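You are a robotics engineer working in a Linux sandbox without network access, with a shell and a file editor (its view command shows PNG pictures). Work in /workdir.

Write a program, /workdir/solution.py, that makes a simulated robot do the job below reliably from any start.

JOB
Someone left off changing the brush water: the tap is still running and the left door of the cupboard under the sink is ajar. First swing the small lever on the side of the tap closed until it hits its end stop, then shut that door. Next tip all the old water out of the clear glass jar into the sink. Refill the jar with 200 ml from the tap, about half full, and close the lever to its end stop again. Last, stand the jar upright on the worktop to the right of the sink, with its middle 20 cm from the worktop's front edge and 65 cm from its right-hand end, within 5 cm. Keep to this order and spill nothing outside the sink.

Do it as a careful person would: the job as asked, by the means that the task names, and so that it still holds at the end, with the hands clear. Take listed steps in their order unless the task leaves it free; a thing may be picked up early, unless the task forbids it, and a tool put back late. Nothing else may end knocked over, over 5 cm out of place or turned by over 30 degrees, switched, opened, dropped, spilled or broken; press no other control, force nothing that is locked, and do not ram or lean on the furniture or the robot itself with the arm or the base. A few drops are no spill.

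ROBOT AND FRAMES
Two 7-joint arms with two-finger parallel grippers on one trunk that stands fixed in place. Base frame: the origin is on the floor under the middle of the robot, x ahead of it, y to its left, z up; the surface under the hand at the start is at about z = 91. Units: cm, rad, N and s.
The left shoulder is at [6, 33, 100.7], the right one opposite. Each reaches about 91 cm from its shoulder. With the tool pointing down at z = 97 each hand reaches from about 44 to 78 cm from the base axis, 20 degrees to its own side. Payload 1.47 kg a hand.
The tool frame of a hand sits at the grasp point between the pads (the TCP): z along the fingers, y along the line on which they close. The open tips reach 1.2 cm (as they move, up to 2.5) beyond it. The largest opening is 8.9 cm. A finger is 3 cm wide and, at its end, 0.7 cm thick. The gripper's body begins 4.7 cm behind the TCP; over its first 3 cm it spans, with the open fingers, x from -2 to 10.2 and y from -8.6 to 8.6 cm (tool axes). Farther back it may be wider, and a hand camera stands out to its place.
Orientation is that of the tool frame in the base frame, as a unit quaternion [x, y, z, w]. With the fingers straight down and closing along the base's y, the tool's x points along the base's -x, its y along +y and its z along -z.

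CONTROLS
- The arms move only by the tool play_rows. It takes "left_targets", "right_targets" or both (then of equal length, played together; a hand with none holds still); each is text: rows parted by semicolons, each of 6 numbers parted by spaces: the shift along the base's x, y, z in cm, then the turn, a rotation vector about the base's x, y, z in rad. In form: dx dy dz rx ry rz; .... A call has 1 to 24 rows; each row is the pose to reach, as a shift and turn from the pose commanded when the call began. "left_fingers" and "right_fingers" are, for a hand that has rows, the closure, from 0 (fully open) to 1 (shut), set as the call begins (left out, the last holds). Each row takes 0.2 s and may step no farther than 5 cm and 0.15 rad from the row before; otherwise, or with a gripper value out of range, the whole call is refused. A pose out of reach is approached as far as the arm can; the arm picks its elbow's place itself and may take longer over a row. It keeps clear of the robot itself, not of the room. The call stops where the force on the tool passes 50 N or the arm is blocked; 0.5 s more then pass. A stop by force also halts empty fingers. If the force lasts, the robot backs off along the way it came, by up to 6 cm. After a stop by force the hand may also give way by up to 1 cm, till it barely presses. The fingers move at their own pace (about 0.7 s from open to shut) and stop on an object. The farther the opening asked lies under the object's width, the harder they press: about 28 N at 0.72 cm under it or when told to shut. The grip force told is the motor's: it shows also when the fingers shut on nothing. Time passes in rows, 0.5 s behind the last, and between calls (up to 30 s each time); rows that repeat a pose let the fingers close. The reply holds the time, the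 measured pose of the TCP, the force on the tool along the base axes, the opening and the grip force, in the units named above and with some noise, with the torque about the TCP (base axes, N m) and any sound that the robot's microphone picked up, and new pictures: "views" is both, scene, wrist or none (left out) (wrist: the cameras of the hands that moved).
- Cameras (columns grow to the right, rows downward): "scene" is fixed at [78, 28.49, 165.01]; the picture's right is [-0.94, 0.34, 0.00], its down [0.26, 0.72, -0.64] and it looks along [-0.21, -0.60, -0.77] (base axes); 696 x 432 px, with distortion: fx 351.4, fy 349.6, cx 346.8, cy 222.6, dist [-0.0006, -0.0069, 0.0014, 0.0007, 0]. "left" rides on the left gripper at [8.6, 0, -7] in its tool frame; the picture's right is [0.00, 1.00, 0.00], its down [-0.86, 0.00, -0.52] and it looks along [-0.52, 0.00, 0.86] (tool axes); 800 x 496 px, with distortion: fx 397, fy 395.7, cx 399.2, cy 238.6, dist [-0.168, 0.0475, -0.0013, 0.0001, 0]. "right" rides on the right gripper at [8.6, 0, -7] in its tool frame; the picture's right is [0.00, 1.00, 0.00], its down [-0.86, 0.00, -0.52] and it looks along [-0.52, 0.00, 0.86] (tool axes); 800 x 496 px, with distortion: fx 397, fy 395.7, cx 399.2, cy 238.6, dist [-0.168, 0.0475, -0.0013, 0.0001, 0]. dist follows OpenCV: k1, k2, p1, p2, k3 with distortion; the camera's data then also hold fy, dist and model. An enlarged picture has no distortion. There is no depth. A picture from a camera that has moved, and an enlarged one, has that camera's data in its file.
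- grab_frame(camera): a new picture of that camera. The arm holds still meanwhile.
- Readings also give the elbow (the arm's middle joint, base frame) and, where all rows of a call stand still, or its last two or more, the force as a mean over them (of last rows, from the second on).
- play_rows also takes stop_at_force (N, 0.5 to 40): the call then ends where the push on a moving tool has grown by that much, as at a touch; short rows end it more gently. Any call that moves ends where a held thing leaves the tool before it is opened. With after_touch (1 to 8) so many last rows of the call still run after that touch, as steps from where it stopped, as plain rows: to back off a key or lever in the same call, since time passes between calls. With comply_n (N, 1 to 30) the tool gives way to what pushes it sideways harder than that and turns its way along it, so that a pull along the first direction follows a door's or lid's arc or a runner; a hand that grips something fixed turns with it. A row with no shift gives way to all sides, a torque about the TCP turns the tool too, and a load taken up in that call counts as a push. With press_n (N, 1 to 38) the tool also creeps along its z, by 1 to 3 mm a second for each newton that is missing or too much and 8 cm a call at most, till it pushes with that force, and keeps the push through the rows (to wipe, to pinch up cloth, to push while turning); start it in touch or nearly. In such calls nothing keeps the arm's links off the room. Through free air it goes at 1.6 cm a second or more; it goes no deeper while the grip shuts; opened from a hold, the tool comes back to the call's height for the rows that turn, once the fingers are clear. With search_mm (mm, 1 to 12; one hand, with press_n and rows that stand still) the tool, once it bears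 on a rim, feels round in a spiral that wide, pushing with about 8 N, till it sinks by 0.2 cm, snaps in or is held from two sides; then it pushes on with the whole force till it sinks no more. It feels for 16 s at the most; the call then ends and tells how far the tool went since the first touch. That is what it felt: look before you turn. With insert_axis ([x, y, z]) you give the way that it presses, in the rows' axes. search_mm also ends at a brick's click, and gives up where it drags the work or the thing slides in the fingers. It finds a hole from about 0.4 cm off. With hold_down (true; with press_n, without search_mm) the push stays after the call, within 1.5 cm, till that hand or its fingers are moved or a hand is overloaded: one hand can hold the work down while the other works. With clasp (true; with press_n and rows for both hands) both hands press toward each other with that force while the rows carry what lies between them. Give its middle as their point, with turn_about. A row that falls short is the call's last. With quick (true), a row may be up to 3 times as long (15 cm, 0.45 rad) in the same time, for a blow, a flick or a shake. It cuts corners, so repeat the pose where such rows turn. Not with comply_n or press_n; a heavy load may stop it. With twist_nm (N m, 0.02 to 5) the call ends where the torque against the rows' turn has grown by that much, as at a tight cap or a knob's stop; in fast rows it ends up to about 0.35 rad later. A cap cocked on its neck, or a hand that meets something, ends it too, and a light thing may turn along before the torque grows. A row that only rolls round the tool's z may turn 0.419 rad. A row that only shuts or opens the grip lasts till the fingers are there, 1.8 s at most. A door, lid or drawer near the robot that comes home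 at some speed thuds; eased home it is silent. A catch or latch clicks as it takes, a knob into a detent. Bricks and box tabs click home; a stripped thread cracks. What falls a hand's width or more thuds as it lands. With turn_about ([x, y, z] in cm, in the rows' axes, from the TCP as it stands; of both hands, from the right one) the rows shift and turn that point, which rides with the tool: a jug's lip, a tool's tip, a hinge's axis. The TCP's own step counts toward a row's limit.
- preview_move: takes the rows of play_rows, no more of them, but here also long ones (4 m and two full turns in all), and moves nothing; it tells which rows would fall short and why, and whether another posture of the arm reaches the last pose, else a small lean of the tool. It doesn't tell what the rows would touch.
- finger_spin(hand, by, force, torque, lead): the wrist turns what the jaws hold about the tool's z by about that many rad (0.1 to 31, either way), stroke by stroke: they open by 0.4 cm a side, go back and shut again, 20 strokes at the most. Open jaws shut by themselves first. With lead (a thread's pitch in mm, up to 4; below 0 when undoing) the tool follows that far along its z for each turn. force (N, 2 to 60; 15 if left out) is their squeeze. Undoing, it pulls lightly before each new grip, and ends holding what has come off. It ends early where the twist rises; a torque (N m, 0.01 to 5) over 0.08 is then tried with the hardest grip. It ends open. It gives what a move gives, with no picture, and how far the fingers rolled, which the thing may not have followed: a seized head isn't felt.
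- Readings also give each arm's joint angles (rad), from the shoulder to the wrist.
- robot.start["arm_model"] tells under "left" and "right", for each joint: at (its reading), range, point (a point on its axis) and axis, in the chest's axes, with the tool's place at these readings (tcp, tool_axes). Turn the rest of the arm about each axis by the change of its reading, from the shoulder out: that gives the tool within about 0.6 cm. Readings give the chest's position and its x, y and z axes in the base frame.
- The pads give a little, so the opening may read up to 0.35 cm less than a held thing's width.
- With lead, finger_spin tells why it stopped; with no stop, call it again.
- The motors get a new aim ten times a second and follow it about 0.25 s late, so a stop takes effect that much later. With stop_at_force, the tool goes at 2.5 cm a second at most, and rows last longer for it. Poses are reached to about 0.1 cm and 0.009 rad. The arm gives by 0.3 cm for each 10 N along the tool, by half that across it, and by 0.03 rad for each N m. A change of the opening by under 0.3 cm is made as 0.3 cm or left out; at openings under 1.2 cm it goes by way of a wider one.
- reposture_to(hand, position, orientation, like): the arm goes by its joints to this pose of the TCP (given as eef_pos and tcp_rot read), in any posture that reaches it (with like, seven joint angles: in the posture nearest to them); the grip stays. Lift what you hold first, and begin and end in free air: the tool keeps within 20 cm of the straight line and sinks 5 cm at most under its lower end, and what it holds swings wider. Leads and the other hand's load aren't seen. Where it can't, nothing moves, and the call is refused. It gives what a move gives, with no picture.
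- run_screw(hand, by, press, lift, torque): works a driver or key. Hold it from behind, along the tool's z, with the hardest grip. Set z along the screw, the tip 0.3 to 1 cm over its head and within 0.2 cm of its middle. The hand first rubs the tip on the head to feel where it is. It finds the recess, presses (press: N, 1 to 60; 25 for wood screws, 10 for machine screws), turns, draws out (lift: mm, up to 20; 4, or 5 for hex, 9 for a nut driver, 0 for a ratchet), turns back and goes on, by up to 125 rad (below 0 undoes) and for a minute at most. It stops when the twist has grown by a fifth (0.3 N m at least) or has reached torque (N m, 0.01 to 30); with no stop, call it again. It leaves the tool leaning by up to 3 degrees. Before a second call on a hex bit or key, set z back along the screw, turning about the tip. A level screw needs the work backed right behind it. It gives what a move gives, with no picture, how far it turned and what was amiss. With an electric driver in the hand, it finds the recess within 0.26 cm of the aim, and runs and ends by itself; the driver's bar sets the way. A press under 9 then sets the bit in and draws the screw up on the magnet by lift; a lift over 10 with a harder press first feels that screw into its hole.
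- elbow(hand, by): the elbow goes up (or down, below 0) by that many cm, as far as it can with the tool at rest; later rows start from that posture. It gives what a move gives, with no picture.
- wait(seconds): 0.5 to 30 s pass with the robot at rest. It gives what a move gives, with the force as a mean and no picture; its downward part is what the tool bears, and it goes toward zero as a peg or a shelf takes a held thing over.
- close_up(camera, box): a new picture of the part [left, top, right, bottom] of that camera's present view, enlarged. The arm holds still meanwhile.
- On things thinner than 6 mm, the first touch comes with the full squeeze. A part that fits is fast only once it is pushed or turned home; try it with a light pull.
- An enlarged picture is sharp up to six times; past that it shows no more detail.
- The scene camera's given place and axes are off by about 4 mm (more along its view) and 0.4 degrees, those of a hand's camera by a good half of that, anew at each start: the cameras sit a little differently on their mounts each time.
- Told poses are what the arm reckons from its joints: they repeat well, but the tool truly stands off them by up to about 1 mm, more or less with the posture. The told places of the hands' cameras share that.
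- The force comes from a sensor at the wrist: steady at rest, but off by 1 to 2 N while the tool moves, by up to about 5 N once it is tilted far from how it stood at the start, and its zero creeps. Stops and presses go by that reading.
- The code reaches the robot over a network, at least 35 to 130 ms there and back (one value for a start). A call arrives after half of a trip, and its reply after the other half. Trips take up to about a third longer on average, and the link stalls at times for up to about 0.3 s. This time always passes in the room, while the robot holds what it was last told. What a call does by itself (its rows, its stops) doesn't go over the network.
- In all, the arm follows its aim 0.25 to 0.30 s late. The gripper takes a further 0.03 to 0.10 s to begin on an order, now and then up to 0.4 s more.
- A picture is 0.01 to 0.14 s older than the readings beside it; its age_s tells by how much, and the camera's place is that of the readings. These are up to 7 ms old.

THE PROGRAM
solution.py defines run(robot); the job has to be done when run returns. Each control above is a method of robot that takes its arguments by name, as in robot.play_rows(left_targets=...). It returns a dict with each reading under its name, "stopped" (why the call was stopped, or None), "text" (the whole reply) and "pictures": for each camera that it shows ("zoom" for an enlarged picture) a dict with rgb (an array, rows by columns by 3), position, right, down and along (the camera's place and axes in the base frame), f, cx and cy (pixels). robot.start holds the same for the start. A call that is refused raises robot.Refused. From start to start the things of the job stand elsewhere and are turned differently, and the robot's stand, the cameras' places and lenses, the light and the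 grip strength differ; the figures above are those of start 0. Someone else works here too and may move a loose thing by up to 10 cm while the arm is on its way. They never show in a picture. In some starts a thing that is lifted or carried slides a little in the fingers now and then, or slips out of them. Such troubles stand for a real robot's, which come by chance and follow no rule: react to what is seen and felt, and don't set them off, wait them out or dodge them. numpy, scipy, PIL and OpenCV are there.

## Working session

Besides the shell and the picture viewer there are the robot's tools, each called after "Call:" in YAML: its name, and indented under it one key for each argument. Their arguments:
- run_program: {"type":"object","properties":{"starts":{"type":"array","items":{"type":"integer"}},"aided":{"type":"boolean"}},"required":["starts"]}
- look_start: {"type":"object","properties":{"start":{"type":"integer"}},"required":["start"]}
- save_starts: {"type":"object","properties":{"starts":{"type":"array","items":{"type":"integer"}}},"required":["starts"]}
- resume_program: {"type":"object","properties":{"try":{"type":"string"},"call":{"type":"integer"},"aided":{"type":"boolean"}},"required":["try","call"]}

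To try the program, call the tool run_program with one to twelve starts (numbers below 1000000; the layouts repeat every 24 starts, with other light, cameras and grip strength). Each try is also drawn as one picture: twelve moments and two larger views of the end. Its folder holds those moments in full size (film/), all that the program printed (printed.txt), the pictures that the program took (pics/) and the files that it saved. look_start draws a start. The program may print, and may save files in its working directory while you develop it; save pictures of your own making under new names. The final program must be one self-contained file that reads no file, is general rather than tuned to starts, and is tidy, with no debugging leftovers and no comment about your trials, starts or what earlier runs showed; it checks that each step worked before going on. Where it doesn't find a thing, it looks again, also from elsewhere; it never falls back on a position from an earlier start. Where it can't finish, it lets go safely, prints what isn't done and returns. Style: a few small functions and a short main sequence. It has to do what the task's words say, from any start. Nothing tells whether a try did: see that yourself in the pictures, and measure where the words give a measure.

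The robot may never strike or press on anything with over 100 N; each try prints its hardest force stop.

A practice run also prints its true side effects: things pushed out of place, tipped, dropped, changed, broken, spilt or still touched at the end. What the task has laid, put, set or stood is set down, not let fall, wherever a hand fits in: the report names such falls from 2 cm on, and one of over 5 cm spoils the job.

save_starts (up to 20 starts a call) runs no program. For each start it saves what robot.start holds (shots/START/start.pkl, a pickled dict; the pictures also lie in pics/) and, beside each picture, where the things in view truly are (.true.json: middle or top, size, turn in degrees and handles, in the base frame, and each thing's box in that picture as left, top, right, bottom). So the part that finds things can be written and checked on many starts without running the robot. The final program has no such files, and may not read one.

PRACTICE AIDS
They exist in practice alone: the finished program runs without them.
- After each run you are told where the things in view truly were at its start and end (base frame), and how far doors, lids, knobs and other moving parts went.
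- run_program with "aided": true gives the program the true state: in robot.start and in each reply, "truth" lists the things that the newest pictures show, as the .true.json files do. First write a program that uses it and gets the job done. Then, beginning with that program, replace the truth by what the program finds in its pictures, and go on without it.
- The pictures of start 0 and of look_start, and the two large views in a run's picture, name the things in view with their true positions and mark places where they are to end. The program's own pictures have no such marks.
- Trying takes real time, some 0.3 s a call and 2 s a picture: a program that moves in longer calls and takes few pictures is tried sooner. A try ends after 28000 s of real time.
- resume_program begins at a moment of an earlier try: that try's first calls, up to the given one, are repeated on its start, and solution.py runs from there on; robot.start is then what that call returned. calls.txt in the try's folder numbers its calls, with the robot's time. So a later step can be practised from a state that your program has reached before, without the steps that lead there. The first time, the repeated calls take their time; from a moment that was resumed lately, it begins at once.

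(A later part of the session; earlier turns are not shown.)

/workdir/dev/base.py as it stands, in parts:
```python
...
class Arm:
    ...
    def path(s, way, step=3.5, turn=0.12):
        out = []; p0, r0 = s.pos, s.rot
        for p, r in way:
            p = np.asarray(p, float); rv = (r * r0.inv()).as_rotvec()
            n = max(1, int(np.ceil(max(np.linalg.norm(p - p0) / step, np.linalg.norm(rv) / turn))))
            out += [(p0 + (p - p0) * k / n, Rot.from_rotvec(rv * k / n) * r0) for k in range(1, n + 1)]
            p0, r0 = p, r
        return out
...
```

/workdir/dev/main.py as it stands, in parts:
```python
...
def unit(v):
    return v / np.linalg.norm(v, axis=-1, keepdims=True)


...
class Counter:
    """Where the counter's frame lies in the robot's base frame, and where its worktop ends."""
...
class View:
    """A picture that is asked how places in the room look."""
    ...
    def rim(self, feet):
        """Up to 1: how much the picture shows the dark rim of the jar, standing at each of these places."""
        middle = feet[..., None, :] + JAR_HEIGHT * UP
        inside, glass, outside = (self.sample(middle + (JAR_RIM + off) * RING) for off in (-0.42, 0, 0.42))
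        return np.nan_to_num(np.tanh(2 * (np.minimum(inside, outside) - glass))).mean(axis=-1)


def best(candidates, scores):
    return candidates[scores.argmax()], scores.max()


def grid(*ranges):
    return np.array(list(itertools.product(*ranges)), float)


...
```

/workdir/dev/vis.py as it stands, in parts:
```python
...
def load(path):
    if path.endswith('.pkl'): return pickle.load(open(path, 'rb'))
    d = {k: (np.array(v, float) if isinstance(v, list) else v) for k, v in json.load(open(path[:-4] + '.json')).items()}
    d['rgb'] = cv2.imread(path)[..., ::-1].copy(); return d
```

View /tmp/regrips.png

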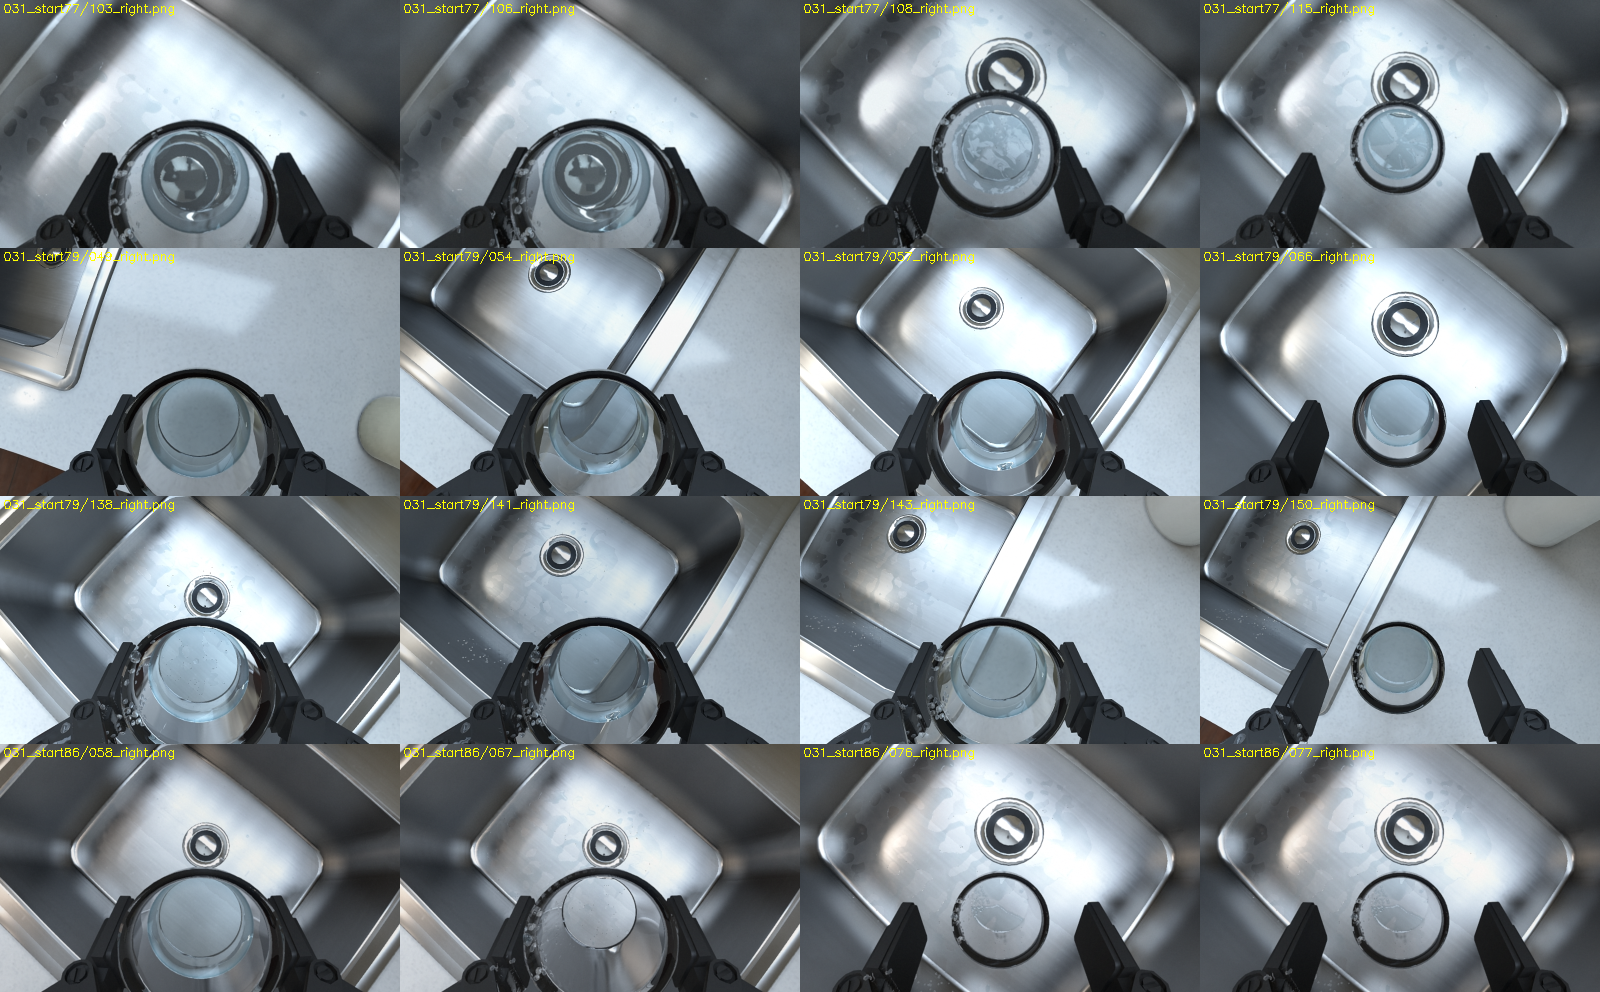

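```bash
cd /workdir && cat runs/031_start77/pics/108_right.json | head -c 900; echo; cat > /tmp/seat.py <<'EOF'
import sys, json, cv2, numpy as np
sys.path.insert(0,'/workdir/dev')
import main as m
from scipy.spatial.transform import Rotation as R
cam_axes=np.array([[0,1,0],[-0.857,0,-0.515],[-0.515,0,0.857]])
def seat(f):
    p=json.load(open(f.replace('.png','.json')))
    p={k:(np.array(v) if isinstance(v,list) else v) for k,v in p.items()}
    p['rgb']=cv2.imread(f)[...,::-1]
    A=np.array([p['right'],p['down'],p['along']])
    rot=A.T@cam_axes
    tcp=p['position']-rot@np.array([8.6,0,-7])
    v=m.View(p,m.Counter())
    ahead=m.unit(rot[:,2]*[1,1,0])
    offs=m.grid(np.arange(-2.5,2.5,0.06),np.arange(-6,1,0.06))
    o,q=m.best(offs,v.rim(tcp+offs@[ahead,m.UP]-(m.GRIP_HEIGHT+0.4)*m.UP))
    return tcp.round(1),o.round(2),round(float(q),2), 'foot z', round(tcp[2]+o[1]-m.GRIP_HEIGHT-0.4,1)
for f in sys.argv[1:]:
    print(f[-33:],*seat(f))
EOF
a=runs/031_start77/pics; b=runs/031_start79/pics; c=runs/031_start86/pics; python3 /tmp/seat.py $a/103_right.png $a/106_right.png $a/108_right.png $b/045_right.png $b/049_right.png $b/052_right.png $b/054_right.png $b/057_right.png $b/128_right.png $b/132_right.png $b/138_right.png $b/141_right.png $b/143_right.png $c/043_right.png $c/047_right.png $c/058_right.png $c/067_right.png
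```

```text
{"position": [69.38, -38.84, 95.67], "right": [-0.0925, -0.9957, 0.0021], "down": [-0.9937, 0.0922, -0.0635], "along": [0.063, -0.0079, -0.998], "f": 397.0, "cx": 399.2, "cy": 238.6, "fy": 395.7, "dist": [-0.168, 0.0475, -0.0013, 0.0001, 0], "model": "radial", "age_s": 0.109}
ns/031_start77/pics/103_right.png [ 76.3 -41.7  82.1] [-0.1   0.66] 0.17 foot z 74.1
ns/031_start77/pics/106_right.png [ 76.4 -41.7  84.2] [ 0.08 -0.18] 0.23 foot z 75.4
ns/031_start77/pics/108_right.png [ 66.3 -38.6  85. ] [ 1.88 -2.4 ] 0.57 foot z 74.0
ns/031_start79/pics/045_right.png [ 34.  -49.3  99.2] [-0.16 -0.18] 0.69 foot z 90.4
ns/031_start79/pics/049_right.png [ 34.  -49.3 101.2] [ 0.02 -0.24] 0.56 foot z 92.4
ns/031_start79/pics/052_right.png [ 43.  -45.7 101.2] [-0.04 -0.06] 0.57 foot z 92.6
ns/031_start79/pics/054_right.png [ 52.  -42.1 101.2] [-0.04 -0.72] 0.55 foot z 91.9
ns/031_start79/pics/057_right.png [ 60.9 -38.5 101.9] [-0.04 -1.32] 0.45 foot z 92.0
ns/031_start79/pics/128_right.png [ 80.2 -37.8  82.2] [-0.16 -0.12] 0.49 foot z 73.5
ns/031_start79/pics/132_right.png [ 80.2 -37.8  84.2] [ 0.2  -1.62] 0.36 foot z 74.0
ns/031_start79/pics/138_right.png [ 69.9 -34.9 101.9] [ 0.2  -2.22] 0.35 foot z 91.0
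ns/031_start79/pics/141_right.png [ 60.3 -41.5 101.8] [-0.04 -1.02] 0.4 foot z 92.2
ns/031_start79/pics/143_right.png [ 50.5 -48.2 101.7] [ 0.02 -1.14] 0.55 foot z 92.0
ns/031_start86/pics/043_right.png [ 35.2 -65.3  99.2] [-0.28  0.54] 0.6 foot z 91.1
ns/031_start86/pics/047_right.png [ 35.2 -65.3 101.2] [-0.28  0.6 ] 0.51 foot z 93.2
ns/031_start86/pics/058_right.png [ 66.5 -38.3 101.8] [-0.22 -0.  ] 0.49 foot z 93.2
ns/031_start86/pics/067_right.png [ 66.4 -38.2 101.7] [-0.28 -0.54] 0.4 foot z 92.6
```

Call:
run_program:
  starts: [87,88,89,90,91,92,93,94,95,96,97,98]

```text
start 87: the program ran to its end; ended at 204 s after 117 calls; force stops 0; side effects: none; picture: runs/032_start87/film.png
truly, at the start (base frame, cm): tap lever middle [85.1, -58.2, 97.7], turned to 40.0 degrees (shut 0.0, open 40.0); left sink cupboard door middle [65.3, 1.5, 44.3], turned to 20.0 degrees (shut 0.0, open 94.0); rinse jar middle [40.7, -63.7, 96.2], turned -110.0 degrees; sink bowl middle [73.7, -38.4, 75.2], turned -135.0 degrees; right worktop top [25.7, -85.5, 91.0], turned -135.0 degrees
truly, at the end (base frame, cm): tap lever middle [86.0, -59.1, 98.2], turned to 0.0 degrees (shut 0.0, open 40.0); left sink cupboard door middle [69.8, -4.4, 44.3], turned to -0.0 degrees (shut 0.0, open 94.0); rinse jar middle [37.3, -58.5, 96.2], turned -112.0 degrees; sink bowl middle [73.7, -38.4, 75.2], turned -135.0 degrees; right worktop top [25.7, -85.5, 91.0], turned -135.0 degrees; kitchen roll middle [57.3, -81.3, 102.5], turned 135.0 degrees; mug middle [15.6, -72.1, 95.7], turned -135.0 degrees
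truly, parts that move: tap lever turns from 0 (shut) to 40 (open) degrees: 40 at the start, 0 to 40 on the way, 0 at the end; left sink cupboard door turns from 0 (shut) to 94 (open) degrees: 20 at the start, -0 to 20 on the way, -0 at the end; tap spout turns from 0 (shut) to 60 (open) degrees: 0 at the start, 0 to 0 on the way, -0 at the end; right sink cupboard door turns from 0 (shut) to 94 (open) degrees: 0 at the start, 0 to 0 on the way, 0 at the end; kettle lid turns from 0 (shut) to 82 (open) degrees: -0 at the start, -0 to -0 on the way, -0 at the end; kettle switch turns from 0 (shut) to 14 (open) degrees: 0 at the start, 0 to 0 on the way, 0 at the end; top drawer slides from 0 (shut) to 475 (open) mm: 0 at the start, 0 to 0 on the way, 0 at the end
The jar is not where the fingers should have it; looking for it again.
The jar holds about 189 ml and stands 0.1 cm from its place.

start 88: the program ran to its end; ended at 220 s after 130 calls; force stops 0; side effects: none; picture: runs/032_start88/film.png
truly, at the start (base frame, cm): tap lever middle [85.1, -58.2, 97.7], turned to 40.0 degrees (shut 0.0, open 40.0); left sink cupboard door middle [65.3, 1.5, 44.3], turned to 20.0 degrees (shut 0.0, open 94.0); rinse jar middle [27.6, -51.8, 96.2], turned -52.0 degrees; sink bowl middle [73.7, -38.4, 75.2], turned -135.0 degrees; right worktop top [25.7, -85.5, 91.0], turned -135.0 degrees; mug middle [15.6, -72.1, 95.7], turned -135.0 degrees
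truly, at the end (base frame, cm): tap lever middle [86.0, -59.1, 98.2], turned to -0.0 degrees (shut 0.0, open 40.0); left sink cupboard door middle [69.8, -4.4, 44.3], turned to -0.0 degrees (shut 0.0, open 94.0); rinse jar middle [37.0, -58.1, 96.2], turned -39.0 degrees; sink bowl middle [73.7, -38.4, 75.2], turned -135.0 degrees; right worktop top [25.7, -85.5, 91.0], turned -135.0 degrees; mug middle [15.6, -72.1, 95.7], turned -135.0 degrees; kitchen roll middle [57.3, -81.3, 102.5], turned 135.0 degrees
truly, parts that move: tap lever turns from 0 (shut) to 40 (open) degrees: 40 at the start, -0 to 40 on the way, -0 at the end; left sink cupboard door turns from 0 (shut) to 94 (open) degrees: 20 at the start, -0 to 20 on the way, -0 at the end; tap spout turns from 0 (shut) to 60 (open) degrees: 0 at the start, 0 to 0 on the way, -0 at the end; right sink cupboard door turns from 0 (shut) to 94 (open) degrees: 0 at the start, 0 to 0 on the way, 0 at the end; kettle lid turns from 0 (shut) to 82 (open) degrees: -0 at the start, -0 to -0 on the way, -0 at the end; kettle switch turns from 0 (shut) to 14 (open) degrees: 0 at the start, 0 to 0 on the way, 0 at the end; top drawer slides from 0 (shut) to 475 (open) mm: 0 at the start, 0 to 0 on the way, 0 at the end
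The jar is not where the fingers should have it; looking for it again.
The jar is not where the fingers should have it; looking for it again.
The jar holds about 193 ml and stands 0.1 cm from its place.

start 89: the program ran to its end; ended at 191 s after 106 calls; force stops 0; side effects: none; picture: runs/032_start89/film.png
truly, at the start (base frame, cm): tap lever middle [85.1, -58.2, 97.7], turned to 40.0 degrees (shut 0.0, open 40.0); left sink cupboard door middle [65.3, 1.5, 44.3], turned to 20.0 degrees (shut 0.0, open 94.0); rinse jar middle [41.2, -65.9, 96.2], turned 6.0 degrees; sink bowl middle [73.7, -38.4, 75.2], turned -135.0 degrees; right worktop top [25.7, -85.5, 91.0], turned -135.0 degrees; mug middle [15.6, -72.1, 95.7], turned -135.0 degrees; kitchen roll middle [57.3, -81.3, 102.5], turned 135.0 degrees
truly, at the end (base frame, cm): tap lever middle [86.0, -59.1, 98.2], turned to 0.1 degrees (shut 0.0, open 40.0); left sink cupboard door middle [69.8, -4.4, 44.3], turned to -0.0 degrees (shut 0.0, open 94.0); rinse jar middle [37.2, -58.2, 96.2], turned 11.0 degrees; sink bowl middle [73.7, -38.4, 75.2], turned -135.0 degrees; right worktop top [25.7, -85.5, 91.0], turned -135.0 degrees; mug middle [15.6, -72.1, 95.7], turned -135.0 degrees; kitchen roll middle [57.3, -81.3, 102.5], turned 135.0 degrees
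truly, parts that move: tap lever turns from 0 (shut) to 40 (open) degrees: 40 at the start, -0 to 40 on the way, 0.1 at the end; left sink cupboard door turns from 0 (shut) to 94 (open) degrees: 20 at the start, -0 to 20 on the way, -0 at the end; tap spout turns from 0 (shut) to 60 (open) degrees: 0 at the start, 0 to 0 on the way, 0 at the end; right sink cupboard door turns from 0 (shut) to 94 (open) degrees: 0 at the start, 0 to 0 on the way, 0 at the end; kettle lid turns from 0 (shut) to 82 (open) degrees: -0 at the start, -0 to -0 on the way, -0 at the end; kettle switch turns from 0 (shut) to 14 (open) degrees: 0 at the start, 0 to 0 on the way, 0 at the end; top drawer slides from 0 (shut) to 475 (open) mm: 0 at the start, 0 to 0 on the way, 0 at the end
The jar holds about 198 ml and stands 0.1 cm from its place.

start 90: the program ran to its end; ended at 197 s after 115 calls; force stops 0; side effects: none; picture: runs/032_start90/film.png
truly, at the start (base frame, cm): tap lever middle [85.1, -58.2, 97.7], turned to 40.0 degrees (shut 0.0, open 40.0); left sink cupboard door middle [65.3, 1.5, 44.3], turned to 20.0 degrees (shut 0.0, open 94.0); rinse jar middle [53.0, -63.3, 96.2], turned 131.0 degrees; sink bowl middle [73.7, -38.4, 75.2], turned -135.0 degrees; right worktop top [25.7, -85.5, 91.0], turned -135.0 degrees
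truly, at the end (base frame, cm): tap lever middle [86.0, -59.1, 98.2], turned to -0.0 degrees (shut 0.0, open 40.0); left sink cupboard door middle [69.8, -4.4, 44.3], turned to -0.0 degrees (shut 0.0, open 94.0); rinse jar middle [37.2, -58.6, 96.2], turned 116.0 degrees; sink bowl middle [73.7, -38.4, 75.2], turned -135.0 degrees; right worktop top [25.7, -85.5, 91.0], turned -135.0 degrees; kitchen roll middle [57.3, -81.3, 102.5], turned 135.0 degrees; mug middle [15.6, -72.1, 95.7], turned -135.0 degrees
truly, parts that move: tap lever turns from 0 (shut) to 40 (open) degrees: 40 at the start, 0 to 40 on the way, -0 at the end; left sink cupboard door turns from 0 (shut) to 94 (open) degrees: 20 at the start, -0 to 20 on the way, -0 at the end; tap spout turns from 0 (shut) to 60 (open) degrees: 0 at the start, 0 to 0 on the way, 0 at the end; right sink cupboard door turns from 0 (shut) to 94 (open) degrees: 0 at the start, 0 to 0 on the way, 0 at the end; kettle lid turns from 0 (shut) to 82 (open) degrees: -0 at the start, -0 to -0 on the way, -0 at the end; kettle switch turns from 0 (shut) to 14 (open) degrees: 0 at the start, 0 to 0 on the way, 0 at the end; top drawer slides from 0 (shut) to 475 (open) mm: 0 at the start, 0 to 0 on the way, 0 at the end
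The jar is not where the fingers should have it; looking for it again.
The jar holds about 191 ml and stands 0.2 cm from its place.

start 91: the program ran to its end; ended at 192 s after 104 calls; force stops 0; side effects: none; picture: runs/032_start91/film.png
truly, at the start (base frame, cm): tap lever middle [85.1, -58.2, 97.7], turned to 40.0 degrees (shut 0.0, open 40.0); left sink cupboard door middle [65.3, 1.5, 44.3], turned to 20.0 degrees (shut 0.0, open 94.0); rinse jar middle [43.3, -54.5, 96.2], turned 96.0 degrees; sink bowl middle [73.7, -38.4, 75.2], turned -135.0 degrees; right worktop top [25.7, -85.5, 91.0], turned -135.0 degrees; kitchen roll middle [57.3, -81.3, 102.5], turned 135.0 degrees; tap spout middle [84.7, -49.4, 118.2], turned to 0.0 degrees (shut 0.0, open 60.0); mug middle [15.6, -72.1, 95.7], turned -135.0 degrees
truly, at the end (base frame, cm): tap lever middle [86.0, -59.1, 98.2], turned to 0.0 degrees (shut 0.0, open 40.0); left sink cupboard door middle [69.8, -4.4, 44.3], turned to -0.0 degrees (shut 0.0, open 94.0); rinse jar middle [37.2, -58.1, 96.2], turned 90.0 degrees; sink bowl middle [73.7, -38.4, 75.2], turned -135.0 degrees; right worktop top [25.7, -85.5, 91.0], turned -135.0 degrees; kitchen roll middle [57.3, -81.3, 102.5], turned 135.0 degrees; mug middle [15.6, -72.1, 95.7], turned -135.0 degrees
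truly, parts that move: tap lever turns from 0 (shut) to 40 (open) degrees: 40 at the start, -0 to 40 on the way, 0 at the end; left sink cupboard door turns from 0 (shut) to 94 (open) degrees: 20 at the start, -0 to 20 on the way, -0 at the end; tap spout turns from 0 (shut) to 60 (open) degrees: 0 at the start, 0 to 0 on the way, 0 at the end; right sink cupboard door turns from 0 (shut) to 94 (open) degrees: 0 at the start, 0 to 0 on the way, 0 at the end; kettle lid turns from 0 (shut) to 82 (open) degrees: -0 at the start, -0 to -0 on the way, -0 at the end; kettle switch turns from 0 (shut) to 14 (open) degrees: 0 at the start, 0 to 0 on the way, 0 at the end; top drawer slides from 0 (shut) to 475 (open) mm: 0 at the start, 0 to 0 on the way, 0 at the end
The jar holds about 193 ml and stands 0.1 cm from its place.

start 92: the program ran to its end; ended at 192 s after 104 calls; force stops 0; side effects: none; picture: runs/032_start92/film.png
truly, at the start (base frame, cm): tap lever middle [85.1, -58.2, 97.7], turned to 40.0 degrees (shut 0.0, open 40.0); left sink cupboard door middle [65.3, 1.5, 44.3], turned to 20.0 degrees (shut 0.0, open 94.0); rinse jar middle [40.2, -59.0, 96.2], turned -103.0 degrees; sink bowl middle [73.7, -38.4, 75.2], turned -135.0 degrees; right worktop top [25.7, -85.5, 91.0], turned -135.0 degrees
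truly, at the end (base frame, cm): tap lever middle [86.0, -59.1, 98.2], turned to -0.0 degrees (shut 0.0, open 40.0); left sink cupboard door middle [69.8, -4.4, 44.3], turned to -0.0 degrees (shut 0.0, open 94.0); rinse jar middle [36.9, -58.2, 96.2], turned -105.0 degrees; sink bowl middle [73.7, -38.4, 75.2], turned -135.0 degrees; right worktop top [25.7, -85.5, 91.0], turned -135.0 degrees; mug middle [15.6, -72.1, 95.7], turned -135.0 degrees; kitchen roll middle [57.3, -81.3, 102.5], turned 135.0 degrees
truly, parts that move: tap lever turns from 0 (shut) to 40 (open) degrees: 40 at the start, 0 to 40 on the way, -0 at the end; left sink cupboard door turns from 0 (shut) to 94 (open) degrees: 20 at the start, -0 to 20 on the way, -0 at the end; tap spout turns from 0 (shut) to 60 (open) degrees: 0 at the start, 0 to 0 on the way, -0 at the end; right sink cupboard door turns from 0 (shut) to 94 (open) degrees: 0 at the start, 0 to 0 on the way, 0 at the end; kettle lid turns from 0 (shut) to 82 (open) degrees: -0 at the start, -0 to -0 on the way, -0 at the end; kettle switch turns from 0 (shut) to 14 (open) degrees: 0 at the start, 0 to 0 on the way, 0 at the end; top drawer slides from 0 (shut) to 475 (open) mm: 0 at the start, 0 to 0 on the way, 0 at the end
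The jar holds about 197 ml and stands 0.2 cm from its place.

start 93: the program ran to its end; ended at 196 s after 104 calls; force stops 0; side effects: none; picture: runs/032_start93/film.png
truly, at the start (base frame, cm): tap lever middle [85.1, -58.2, 97.7], turned to 40.0 degrees (shut 0.0, open 40.0); left sink cupboard door middle [65.3, 1.5, 44.3], turned to 20.0 degrees (shut 0.0, open 94.0); rinse jar middle [32.4, -49.8, 96.2], turned 88.0 degrees; sink bowl middle [73.7, -38.4, 75.2], turned -135.0 degrees; right worktop top [25.7, -85.5, 91.0], turned -135.0 degrees; mug middle [15.6, -72.1, 95.7], turned -135.0 degrees
truly, at the end (base frame, cm): tap lever middle [86.0, -59.1, 98.2], turned to -0.0 degrees (shut 0.0, open 40.0); left sink cupboard door middle [69.8, -4.4, 44.3], turned to -0.0 degrees (shut 0.0, open 94.0); rinse jar middle [36.9, -58.4, 96.2], turned 81.0 degrees; sink bowl middle [73.7, -38.4, 75.2], turned -135.0 degrees; right worktop top [25.7, -85.5, 91.0], turned -135.0 degrees; mug middle [15.6, -72.1, 95.7], turned -135.0 degrees; kitchen roll middle [57.3, -81.3, 102.5], turned 135.0 degrees
truly, parts that move: tap lever turns from 0 (shut) to 40 (open) degrees: 40 at the start, -0 to 40 on the way, -0 at the end; left sink cupboard door turns from 0 (shut) to 94 (open) degrees: 20 at the start, -0 to 20 on the way, -0 at the end; tap spout turns from 0 (shut) to 60 (open) degrees: 0 at the start, 0 to 0 on the way, 0 at the end; right sink cupboard door turns from 0 (shut) to 94 (open) degrees: 0 at the start, 0 to 0 on the way, 0 at the end; kettle lid turns from 0 (shut) to 82 (open) degrees: -0 at the start, -0 to -0 on the way, -0 at the end; kettle switch turns from 0 (shut) to 14 (open) degrees: 0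 at the start, 0 to 0 on the way, 0 at the end; top drawer slides from 0 (shut) to 475 (open) mm: 0 at the start, 0 to 0 on the way, 0 at the end
The jar holds about 200 ml and stands 0.1 cm from its place.

start 94: the program ran to its end; ended at 197 s after 108 calls; force stops 0; side effects: none; picture: runs/032_start94/film.png
truly, at the start (base frame, cm): tap lever middle [85.1, -58.2, 97.7], turned to 40.0 degrees (shut 0.0, open 40.0); left sink cupboard door middle [65.3, 1.5, 44.3], turned to 20.0 degrees (shut 0.0, open 94.0); rinse jar middle [38.7, -63.0, 96.2], turned 63.0 degrees; sink bowl middle [73.7, -38.4, 75.2], turned -135.0 degrees; right worktop top [25.7, -85.5, 91.0], turned -135.0 degrees; mug middle [15.6, -72.1, 95.7], turned -135.0 degrees
truly, at the end (base frame, cm): tap lever middle [86.0, -59.1, 98.2], turned to -0.0 degrees (shut 0.0, open 40.0); left sink cupboard door middle [69.8, -4.4, 44.3], turned to -0.0 degrees (shut 0.0, open 94.0); rinse jar middle [36.7, -58.7, 96.2], turned 64.0 degrees; sink bowl middle [73.7, -38.4, 75.2], turned -135.0 degrees; right worktop top [25.7, -85.5, 91.0], turned -135.0 degrees; mug middle [15.6, -72.1, 95.7], turned -135.0 degrees; kitchen roll middle [57.3, -81.3, 102.5], turned 135.0 degrees
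truly, parts that move: tap lever turns from 0 (shut) to 40 (open) degrees: 40 at the start, 0 to 40 on the way, -0 at the end; left sink cupboard door turns from 0 (shut) to 94 (open) degrees: 20 at the start, -0 to 20 on the way, -0 at the end; tap spout turns from 0 (shut) to 60 (open) degrees: 0 at the start, 0 to 0 on the way, 0 at the end; right sink cupboard door turns from 0 (shut) to 94 (open) degrees: 0 at the start, 0 to 0 on the way, 0 at the end; kettle lid turns from 0 (shut) to 82 (open) degrees: -0 at the start, -0 to -0 on the way, -0 at the end; kettle switch turns from 0 (shut) to 14 (open) degrees: 0 at the start, 0 to 0 on the way, 0 at the end; top drawer slides from 0 (shut) to 475 (open) mm: 0 at the start, 0 to 0 on the way, 0 at the end
The jar holds about 200 ml and stands 0.1 cm from its place.

start 95: the program ran to its end; ended at 191 s after 104 calls; force stops 0; side effects: none; picture: runs/032_start95/film.png
truly, at the start (base frame, cm): tap lever middle [85.1, -58.2, 97.7], turned to 40.0 degrees (shut 0.0, open 40.0); left sink cupboard door middle [65.3, 1.5, 44.3], turned to 20.0 degrees (shut 0.0, open 94.0); rinse jar middle [50.3, -64.6, 96.2], turned 5.0 degrees; sink bowl middle [73.7, -38.4, 75.2], turned -135.0 degrees; right worktop top [25.7, -85.5, 91.0], turned -135.0 degrees
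truly, at the end (base frame, cm): tap lever middle [86.0, -59.1, 98.2], turned to -0.0 degrees (shut 0.0, open 40.0); left sink cupboard door middle [69.8, -4.4, 44.3], turned to -0.0 degrees (shut 0.0, open 94.0); rinse jar middle [36.9, -58.8, 96.2], turned 1.0 degrees; sink bowl middle [73.7, -38.4, 75.2], turned -135.0 degrees; right worktop top [25.7, -85.5, 91.0], turned -135.0 degrees; mug middle [15.6, -72.1, 95.7], turned -135.0 degrees; kitchen roll middle [57.3, -81.3, 102.5], turned 135.0 degrees
truly, parts that move: tap lever turns from 0 (shut) to 40 (open) degrees: 40 at the start, 0 to 40 on the way, -0 at the end; left sink cupboard door turns from 0 (shut) to 94 (open) degrees: 20 at the start, -0 to 20 on the way, -0 at the end; tap spout turns from 0 (shut) to 60 (open) degrees: 0 at the start, 0 to 0 on the way, -0 at the end; right sink cupboard door turns from 0 (shut) to 94 (open) degrees: 0 at the start, 0 to 0 on the way, 0 at the end; kettle lid turns from 0 (shut) to 82 (open) degrees: -0 at the start, -0 to -0 on the way, -0 at the end; kettle switch turns from 0 (shut) to 14 (open) degrees: 0 at the start, 0 to 0 on the way, 0 at the end; top drawer slides from 0 (shut) to 475 (open) mm: 0 at the start, 0 to 0 on the way, 0 at the end
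The jar holds about 198 ml and stands 0.2 cm from its place.

start 96: the program ran to its end; ended at 189 s after 104 calls; force stops 0; side effects: none; picture: runs/032_start96/film.png
truly, at the start (base frame, cm): tap lever middle [85.1, -58.2, 97.7], turned to 40.0 degrees (shut 0.0, open 40.0); left sink cupboard door middle [65.3, 1.5, 44.3], turned to 20.0 degrees (shut 0.0, open 94.0); rinse jar middle [47.5, -57.4, 96.2], turned -68.0 degrees; sink bowl middle [73.7, -38.4, 75.2], turned -135.0 degrees; right worktop top [25.7, -85.5, 91.0], turned -135.0 degrees
truly, at the end (base frame, cm): tap lever middle [86.0, -59.1, 98.2], turned to -0.0 degrees (shut 0.0, open 40.0); left sink cupboard door middle [69.8, -4.4, 44.3], turned to -0.0 degrees (shut 0.0, open 94.0); rinse jar middle [37.0, -58.4, 96.2], turned -77.0 degrees; sink bowl middle [73.7, -38.4, 75.2], turned -135.0 degrees; right worktop top [25.7, -85.5, 91.0], turned -135.0 degrees; mug middle [15.6, -72.1, 95.7], turned -135.0 degrees; kitchen roll middle [57.3, -81.3, 102.5], turned 135.0 degrees
truly, parts that move: tap lever turns from 0 (shut) to 40 (open) degrees: 40 at the start, -0 to 40 on the way, -0 at the end; left sink cupboard door turns from 0 (shut) to 94 (open) degrees: 20 at the start, -0 to 20 on the way, -0 at the end; tap spout turns from 0 (shut) to 60 (open) degrees: 0 at the start, 0 to 0 on the way, -0 at the end; right sink cupboard door turns from 0 (shut) to 94 (open) degrees: 0 at the start, 0 to 0 on the way, 0 at the end; kettle lid turns from 0 (shut) to 82 (open) degrees: -0 at the start, -0 to -0 on the way, -0 at the end; kettle switch turns from 0 (shut) to 14 (open) degrees: 0 at the start, 0 to 0 on the way, 0 at the end
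The jar holds about 198 ml and stands 0.2 cm from its place.

start 97: the program ran to its end; ended at 200 s after 106 calls; force stops 0; side effects: none; picture: runs/032_start97/film.png
truly, at the start (base frame, cm): tap lever middle [92.2, -51.1, 97.7], turned to 40.0 degrees (shut 0.0, open 40.0); left sink cupboard door middle [72.4, 8.5, 44.3], turned to 20.0 degrees (shut 0.0, open 94.0); rinse jar middle [34.6, -54.0, 96.2], turned -53.0 degrees; sink bowl middle [80.8, -31.3, 75.2], turned -135.0 degrees; right worktop top [32.8, -78.4, 91.0], turned -135.0 degrees
truly, at the end (base frame, cm): tap lever middle [93.1, -52.0, 98.2], turned to 0.0 degrees (shut 0.0, open 40.0); left sink cupboard door middle [76.9, 2.7, 44.3], turned to -0.0 degrees (shut 0.0, open 94.0); rinse jar middle [43.9, -51.8, 96.2], turned -47.0 degrees; sink bowl middle [80.8, -31.3, 75.2], turned -135.0 degrees; right worktop top [32.8, -78.4, 91.0], turned -135.0 degrees; mug middle [22.6, -65.1, 95.7], turned -135.0 degrees; kitchen roll middle [64.4, -74.3, 102.5], turned 135.0 degrees
truly, parts that move: tap lever turns from 0 (shut) to 40 (open) degrees: 40 at the start, -0 to 40 on the way, 0 at the end; left sink cupboard door turns from 0 (shut) to 94 (open) degrees: 20 at the start, -0 to 20 on the way, -0 at the end; tap spout turns from 0 (shut) to 60 (open) degrees: 0 at the start, 0 to 0 on the way, -0 at the end; right sink cupboard door turns from 0 (shut) to 94 (open) degrees: 0 at the start, 0 to 0 on the way, 0 at the end; kettle lid turns from 0 (shut) to 82 (open) degrees: -0 at the start, -0 to -0 on the way, -0 at the end; kettle switch turns from 0 (shut) to 14 (open) degrees: 0 at the start, 0 to 0 on the way, 0 at the end; top drawer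 slides from 0 (shut) to 475 (open) mm: 0 at the start, 0 to 0 on the way, 0 at the end; second drawer slides from 0 (shut) to 475 (open) mm: 0 at the start, 0 to 0 on the way, 0 at the end
The jar holds about 209 ml and stands 0.2 cm from its place.

start 98: the program ran to its end; ended at 187 s after 104 calls; force stops 0; side effects: none; picture: runs/032_start98/film.png
truly, at the start (base frame, cm): tap lever middle [92.2, -51.1, 97.7], turned to 40.0 degrees (shut 0.0, open 40.0); left sink cupboard door middle [72.4, 8.5, 44.3], turned to 20.0 degrees (shut 0.0, open 94.0); rinse jar middle [49.8, -55.4, 96.2], turned 178.0 degrees; sink bowl middle [80.8, -31.3, 75.2], turned -135.0 degrees; right worktop top [32.8, -78.4, 91.0], turned -135.0 degrees; mug middle [22.6, -65.1, 95.7], turned -135.0 degrees
truly, at the end (base frame, cm): tap lever middle [93.1, -52.0, 98.2], turned to 0.0 degrees (shut 0.0, open 40.0); left sink cupboard door middle [76.9, 2.7, 44.3], turned to -0.0 degrees (shut 0.0, open 94.0); rinse jar middle [44.0, -51.7, 96.2], turned 179.0 degrees; sink bowl middle [80.8, -31.3, 75.2], turned -135.0 degrees; right worktop top [32.8, -78.4, 91.0], turned -135.0 degrees; mug middle [22.6, -65.1, 95.7], turned -135.0 degrees; kitchen roll middle [64.4, -74.3, 102.5], turned 135.0 degrees
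truly, parts that move: tap lever turns from 0 (shut) to 40 (open) degrees: 40 at the start, -0 to 40 on the way, 0 at the end; left sink cupboard door turns from 0 (shut) to 94 (open) degrees: 20 at the start, -0 to 20 on the way, -0 at the end; tap spout turns from 0 (shut) to 60 (open) degrees: 0 at the start, 0 to 0 on the way, -0 at the end; right sink cupboard door turns from 0 (shut) to 94 (open) degrees: 0 at the start, 0 to 0 on the way, 0 at the end; kettle lid turns from 0 (shut) to 82 (open) degrees: -0 at the start, -0 to -0 on the way, -0 at the end; kettle switch turns from 0 (shut) to 14 (open) degrees: 0 at the start, 0 to 0 on the way, 0 at the end; top drawer slides from 0 (shut) to 475 (open) mm: 0 at the start, 0 to 0 on the way, 0 at the end
The jar holds about 198 ml and stands 0.1 cm from its place.
```

```bash
cd /workdir && python3 - <<'EOF'
import cv2, numpy as np
tiles=[]
for s in range(87,99):
    f=cv2.imread(f'runs/032_start{s}/film.png')[600:,:640]
    t=cv2.resize(f,(480,300),interpolation=cv2.INTER_AREA)
    cv2.putText(t,str(s),(5,20),0,0.7,(0,255,255),2)
    tiles.append(t)
cv2.imwrite('/tmp/ends032.png',np.vstack([np.hstack(tiles[i:i+4]) for i in range(0,12,4)]))
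EOF
for s in 87 88 90; do echo == $s; python3 /tmp/seat.py $(ls runs/032_start$s/pics/*_right.png | tail -n +9) | cut -c16-; done
```

```text
== 87
pics/041_right.png [ 40.6 -63.6 106.1] [ 0.2 -6. ] 0.47 foot z 91.5
pics/044_right.png [ 40.8 -63.8  99.2] [-0.22  0.06] 0.61 foot z 90.6
pics/047_right.png [ 40.9 -63.8 101.1] [-0.34 -0.  ] 0.59 foot z 92.5
pics/050_right.png [ 47.4 -57.4 101.2] [-0.34 -0.  ] 0.58 foot z 92.6
pics/052_right.png [ 53.7 -51.2 101.1] [-0.34 -0.  ] 0.56 foot z 92.5
pics/055_right.png [ 60.1 -44.9 101.2] [-0.28 -0.  ] 0.57 foot z 92.6
pics/057_right.png [ 66.5 -38.6 101.2] [-0.34 -0.06] 0.52 foot z 92.6
pics/067_right.png [ 66.5 -38.6 101.3] [-0.1 -0. ] 0.39 foot z 92.7
pics/069_right.png [ 66.5 -38.6 100.9] [-0.22 -0.12] 0.37 foot z 92.2
pics/071_right.png [ 66.5 -38.6  92.9] [-0.1 -0. ] 0.38 foot z 84.3
pics/074_right.png [ 66.6 -38.6  85.3] [-0.1   0.06] 0.33 foot z 76.8
pics/076_right.png [ 76.7 -41.6  84.3] [-0.34 -0.06] 0.3 foot z 75.6
pics/083_right.png [ 76.6 -41.5  89.2] [ 0.02 -6.  ] 0.63 foot z 74.6
pics/084_right.png [ 76.6 -41.5  89.2] [ 0.02 -6.  ] 0.64 foot z 74.6
pics/099_right.png [ 53.9 -40.  123.9] [-1.24 -1.38] 0.06 foot z 113.9
pics/100_right.png [ 53.9 -40.  123.9] [-1.24 -1.38] 0.05 foot z 113.9
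pics/102_right.png [ 76.3 -41.4  89.3] [ 0.32 -6.  ] 0.51 foot z 74.7
pics/103_right.png [ 76.3 -41.4  89.3] [ 0.38 -6.  ] 0.32 foot z 74.7
pics/106_right.png [ 76.8 -41.5  82.2] [-0.28 -0.  ] 0.37 foot z 73.6
pics/109_right.png [ 76.7 -41.6  84.4] [ 0.44 -2.28] 0.78 foot z 73.5
pics/116_right.png [ 76.7 -41.5  89.1] [ 0.68 -6.  ] 0.81 foot z 74.5
pics/118_right.png [ 77.4 -41.5  82.2] [-0.16  0.06] 0.45 foot z 73.7
pics/121_right.png [ 77.4 -41.6  84.1] [-0.16 -0.  ] 0.39 foot z 75.5
pics/124_right.png [ 66.6 -38.4  85.3] [-0.22 -0.06] 0.4 foot z 76.6
pics/126_right.png [ 66.6 -38.4  93.2] [-0.22 -0.06] 0.42 foot z 84.6
pics/128_right.png [ 66.5 -38.5 101.2] [-0.22 -0.12] 0.45 foot z 92.4
pics/130_right.png [ 56.8 -45.2 101.1] [-0.1   0.12] 0.48 foot z 92.6
pics/133_right.png [ 47.1 -51.8 101. ] [-0.1   0.18] 0.47 foot z 92.6
pics/135_right.png [ 37.4 -58.5 101. ] [-0.22 -0.  ] 0.45 foot z 92.4
pics/142_right.png [ 37.4 -58.5 106.2] [ 0.08 -6.  ] 0.64 foot z 91.6
== 88
pics/041_right.png [ 27.7 -51.7 106.3] [ 0.02 -6.  ] 0.44 foot z 91.7
pics/043_right.png [ 27.8 -51.7  99.2] [-0.16 -0.06] 0.58 foot z 90.6
pics/047_right.png [ 27.8 -51.6 101.2] [-0.16 -0.06] 0.57 foot z 92.5
pics/050_right.png [ 37.4 -48.3 101.2] [-0.22 -0.18] 0.6 foot z 92.4
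pics/052_right.png [ 47.1 -44.9 101.5] [-0.1  -0.36] 0.59 foot z 92.5
pics/055_right.png [ 56.7 -41.6 101.5] [-0.16 -0.36] 0.62 foot z 92.5
pics/057_right.png [ 66.4 -38.2 101.5] [-0.04 -0.36] 0.62 foot z 92.5
pics/067_right.png [ 66.5 -38.3 101.5] [-0.04 -0.3 ] 0.53 foot z 92.6
pics/069_right.png [ 66.4 -38.1 101.7] [-0.04 -0.24] 0.55 foot z 92.9
pics/072_right.png [ 66.5 -38.2  93.7] [-0.1  -0.66] 0.53 foot z 84.4
pics/074_right.png [ 66.5 -38.2  85.8] [-0.1 -0.6] 0.49 foot z 76.6
pics/076_right.png [ 76.5 -41.3  84.7] [-0.1  -0.54] 0.45 foot z 75.6
pics/083_right.png [ 76.6 -41.3  89.1] [ 0.14 -6.  ] 0.41 foot z 74.5
pics/084_right.png [ 76.6 -41.3  89.1] [ 0.14 -6.  ] 0.4 foot z 74.5
pics/098_right.png [ 53.9 -39.6 123.9] [-1.42 -0.84] 0.05 foot z 114.4
pics/099_right.png [ 53.9 -39.6 123.9] [-0.4  -3.06] 0.06 foot z 112.2
pics/102_right.png [ 76.3 -41.3  89.3] [ 0.38 -6.  ] 0.12 foot z 74.7
pics/103_right.png [ 76.3 -41.3  89.3] [ 1.88 -3.  ] 0.13 foot z 77.7
pics/105_right.png [ 76.8 -41.4  82.1] [-0.4  -0.18] 0.55 foot z 73.4
pics/109_right.png [ 76.8 -41.4  84.2] [-0.4 -0. ] 0.43 foot z 75.6
pics/111_right.png [ 66.5 -38.2  85.4] [-0.34 -1.14] 0.5 foot z 75.6
pics/118_right.png [ 66.5 -38.2  89.1] [-0.1 -6. ] 0.32 foot z 74.5
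pics/120_right.png [ 66.4 -38.2  82. ] [-0.22 -0.12] 0.54 foot z 73.3
pics/123_right.png [ 66.4 -38.3  84.1] [-0.34 -1.92] 0.51 foot z 73.6
pics/130_right.png [ 66.5 -38.3  89.1] [-0.04 -6.  ] 0.7 foot z 74.5
pics/133_right.png [ 66.5 -38.2  82.2] [-0.22 -0.18] 0.44 foot z 73.4
pics/136_right.png [ 66.5 -38.2  84.2] [-0.16 -0.12] 0.48 foot z 75.5
pics/138_right.png [ 66.5 -38.2  85.3] [-0.16 -0.12] 0.49 foot z 76.6
pics/140_right.png [ 66.5 -38.2  93.4] [-0.28 -0.6 ] 0.44 foot z 84.2
pics/142_right.png [ 66.5 -38.2 101.7] [-0.16 -0.36] 0.44 foot z 92.7
pics/145_right.png [ 56.7 -44.8 101.7] [-0.1 -0.3] 0.53 foot z 92.8
pics/147_right.png [ 47.  -51.3 101.6] [-0.16 -0.36] 0.46 foot z 92.6
pics/150_right.png [ 37.2 -58.1 101.5] [-0.28 -0.12] 0.41 foot z 92.8
pics/156_right.png [ 37.2 -58.  106.1] [-0.04 -6.  ] 0.47 foot z 91.5
== 90
pics/041_right.png [ 52.9 -63.3 106. ] [ 0.14 -6.  ] 0.87 foot z 91.4
pics/043_right.png [ 53.2 -63.4  99.2] [-0.34  0.3 ] 0.52 foot z 90.9
pics/047_right.png [ 53.3 -63.5 101.4] [-0.46 -2.1 ] 0.65 foot z 90.7
pics/054_right.png [ 53.2 -63.5 106.1] [-0.16 -6.  ] 0.87 foot z 91.5
pics/057_right.png [ 53.2 -63.5  99.1] [-0.4   0.24] 0.59 foot z 90.8
pics/060_right.png [ 53.2 -63.5 101.2] [-0.34  0.18] 0.55 foot z 92.8
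pics/063_right.png [ 57.7 -55.2 101.2] [-0.4   0.12] 0.56 foot z 92.7
pics/065_right.png [ 62.  -47.1 101.2] [-0.46 -0.12] 0.53 foot z 92.5
pics/068_right.png [ 66.5 -38.8 101.4] [-0.4  -0.06] 0.5 foot z 92.7
pics/077_right.png [ 66.4 -38.9 101.3] [-0.34 -0.3 ] 0.41 foot z 92.4
pics/079_right.png [ 66.4 -38.9 101.5] [-0.34 -0.3 ] 0.42 foot z 92.6
pics/081_right.png [ 66.5 -38.9  93.6] [-0.58 -0.24] 0.37 foot z 84.7
pics/084_right.png [ 66.4 -38.8  85.5] [-0.4 -0.3] 0.37 foot z 76.6
pics/086_right.png [ 76.5 -41.8  84.7] [-0.52 -0.12] 0.41 foot z 76.0
pics/093_right.png [ 76.5 -41.9  89.2] [-0.22 -6.  ] 0.81 foot z 74.6
pics/094_right.png [ 76.5 -41.9  89.2] [-0.22 -6.  ] 0.8 foot z 74.6
pics/108_right.png [ 53.7 -40.1 123.9] [-1.3 -1.2] 0.05 foot z 114.1
pics/109_right.png [ 53.7 -40.2 123.9] [-1.36 -1.32] 0.05 foot z 114.0
pics/112_right.png [ 76.1 -42.   89.2] [ 0.08 -6.  ] 0.72 foot z 74.6
pics/113_right.png [ 76.  -42.   89.2] [ 0.14 -6.  ] 0.6 foot z 74.6
pics/115_right.png [ 76.3 -41.9  82.2] [-0.22  0.06] 0.58 foot z 73.7
pics/118_right.png [ 76.3 -41.9  84.2] [-0.22  0.06] 0.47 foot z 75.6
pics/121_right.png [ 66.6 -38.6  85.2] [-0.22 -0.06] 0.46 foot z 76.5
pics/123_right.png [ 66.5 -38.7  93.1] [-0.28 -0.12] 0.5 foot z 84.4
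pics/125_right.png [ 66.5 -38.8 101.4] [-0.22 -0.06] 0.49 foot z 92.7
pics/127_right.png [ 56.9 -45.4 101.3] [-0.28  0.12] 0.49 foot z 92.8
pics/130_right.png [ 47.  -52.  101.3] [-0.22  0.3 ] 0.48 foot z 93.0
pics/133_right.png [ 37.3 -58.8 101.4] [-0.16  0.12] 0.53 foot z 92.9
pics/139_right.png [ 37.4 -58.7 106.1] [ 0.02 -6.  ] 0.4 foot z 91.5
```

View /tmp/ends032.png

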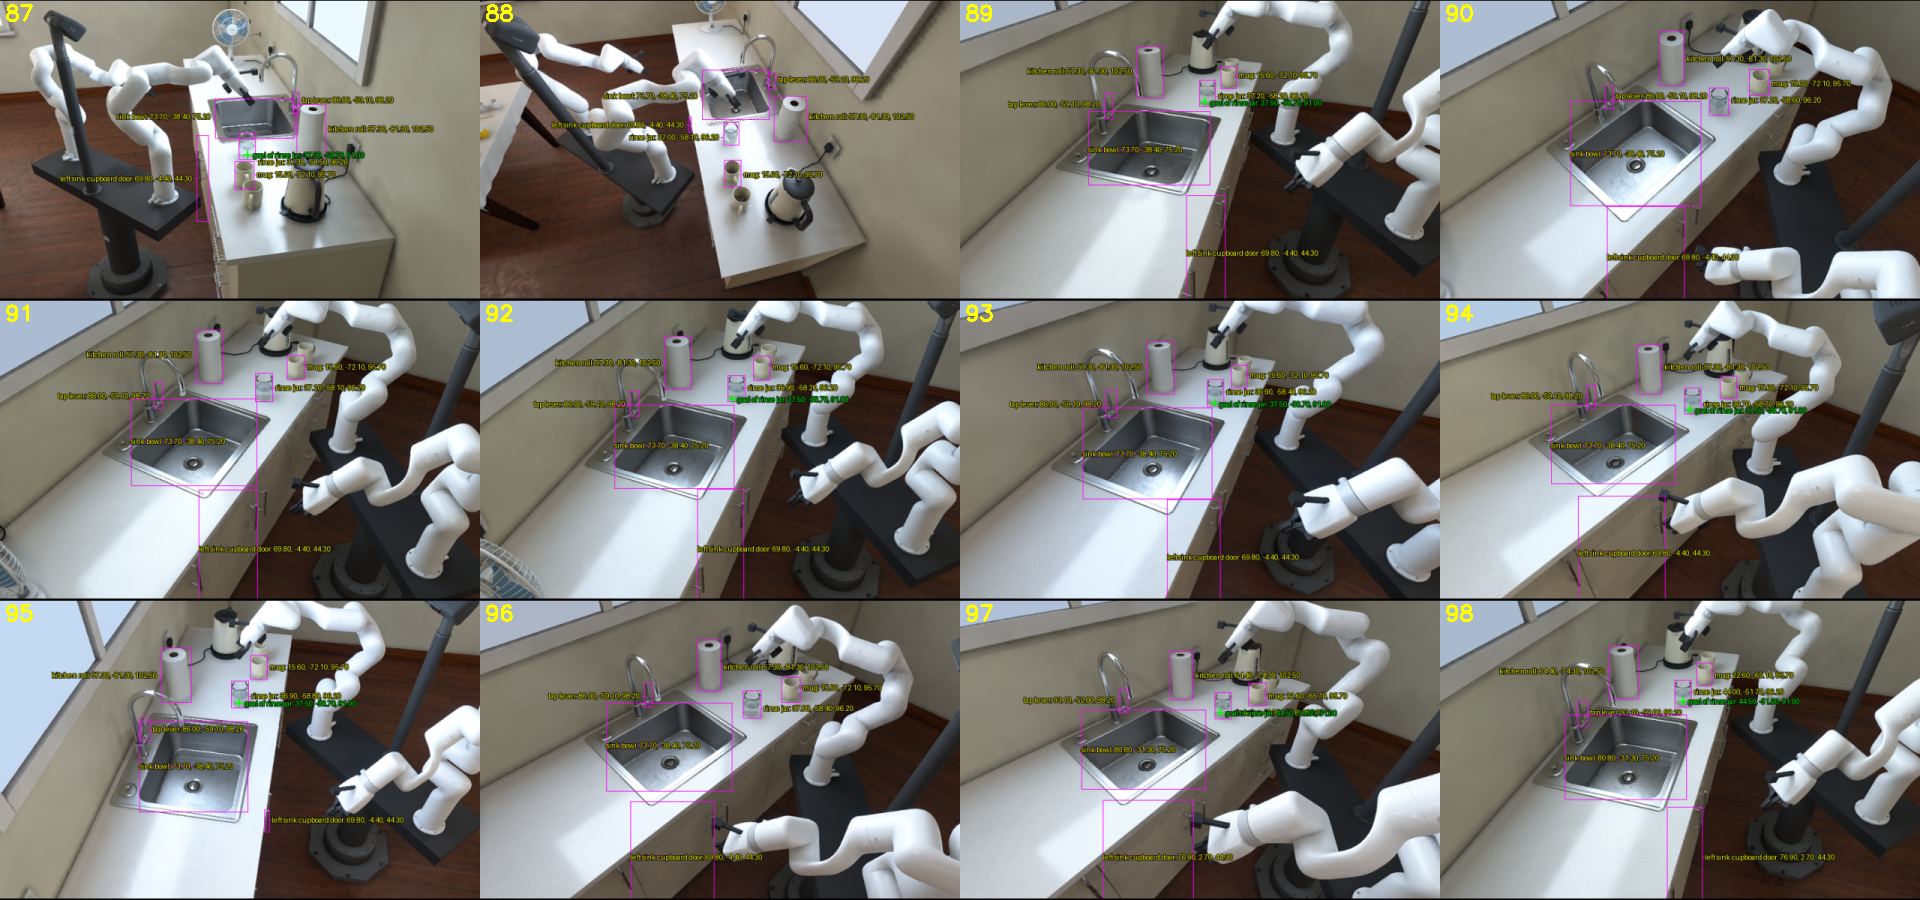

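```bash
cd /workdir && cmp solution.py runs/032_start98/solution.py && cmp solution.py runs/031_start75/solution.py && echo "tested file = final file"; grep -nE "truth|debug|open\(|imwrite|imread|pickle" solution.py || echo "no file access or debug code"
```

```text
tested file = final file
no file access or debug code
```

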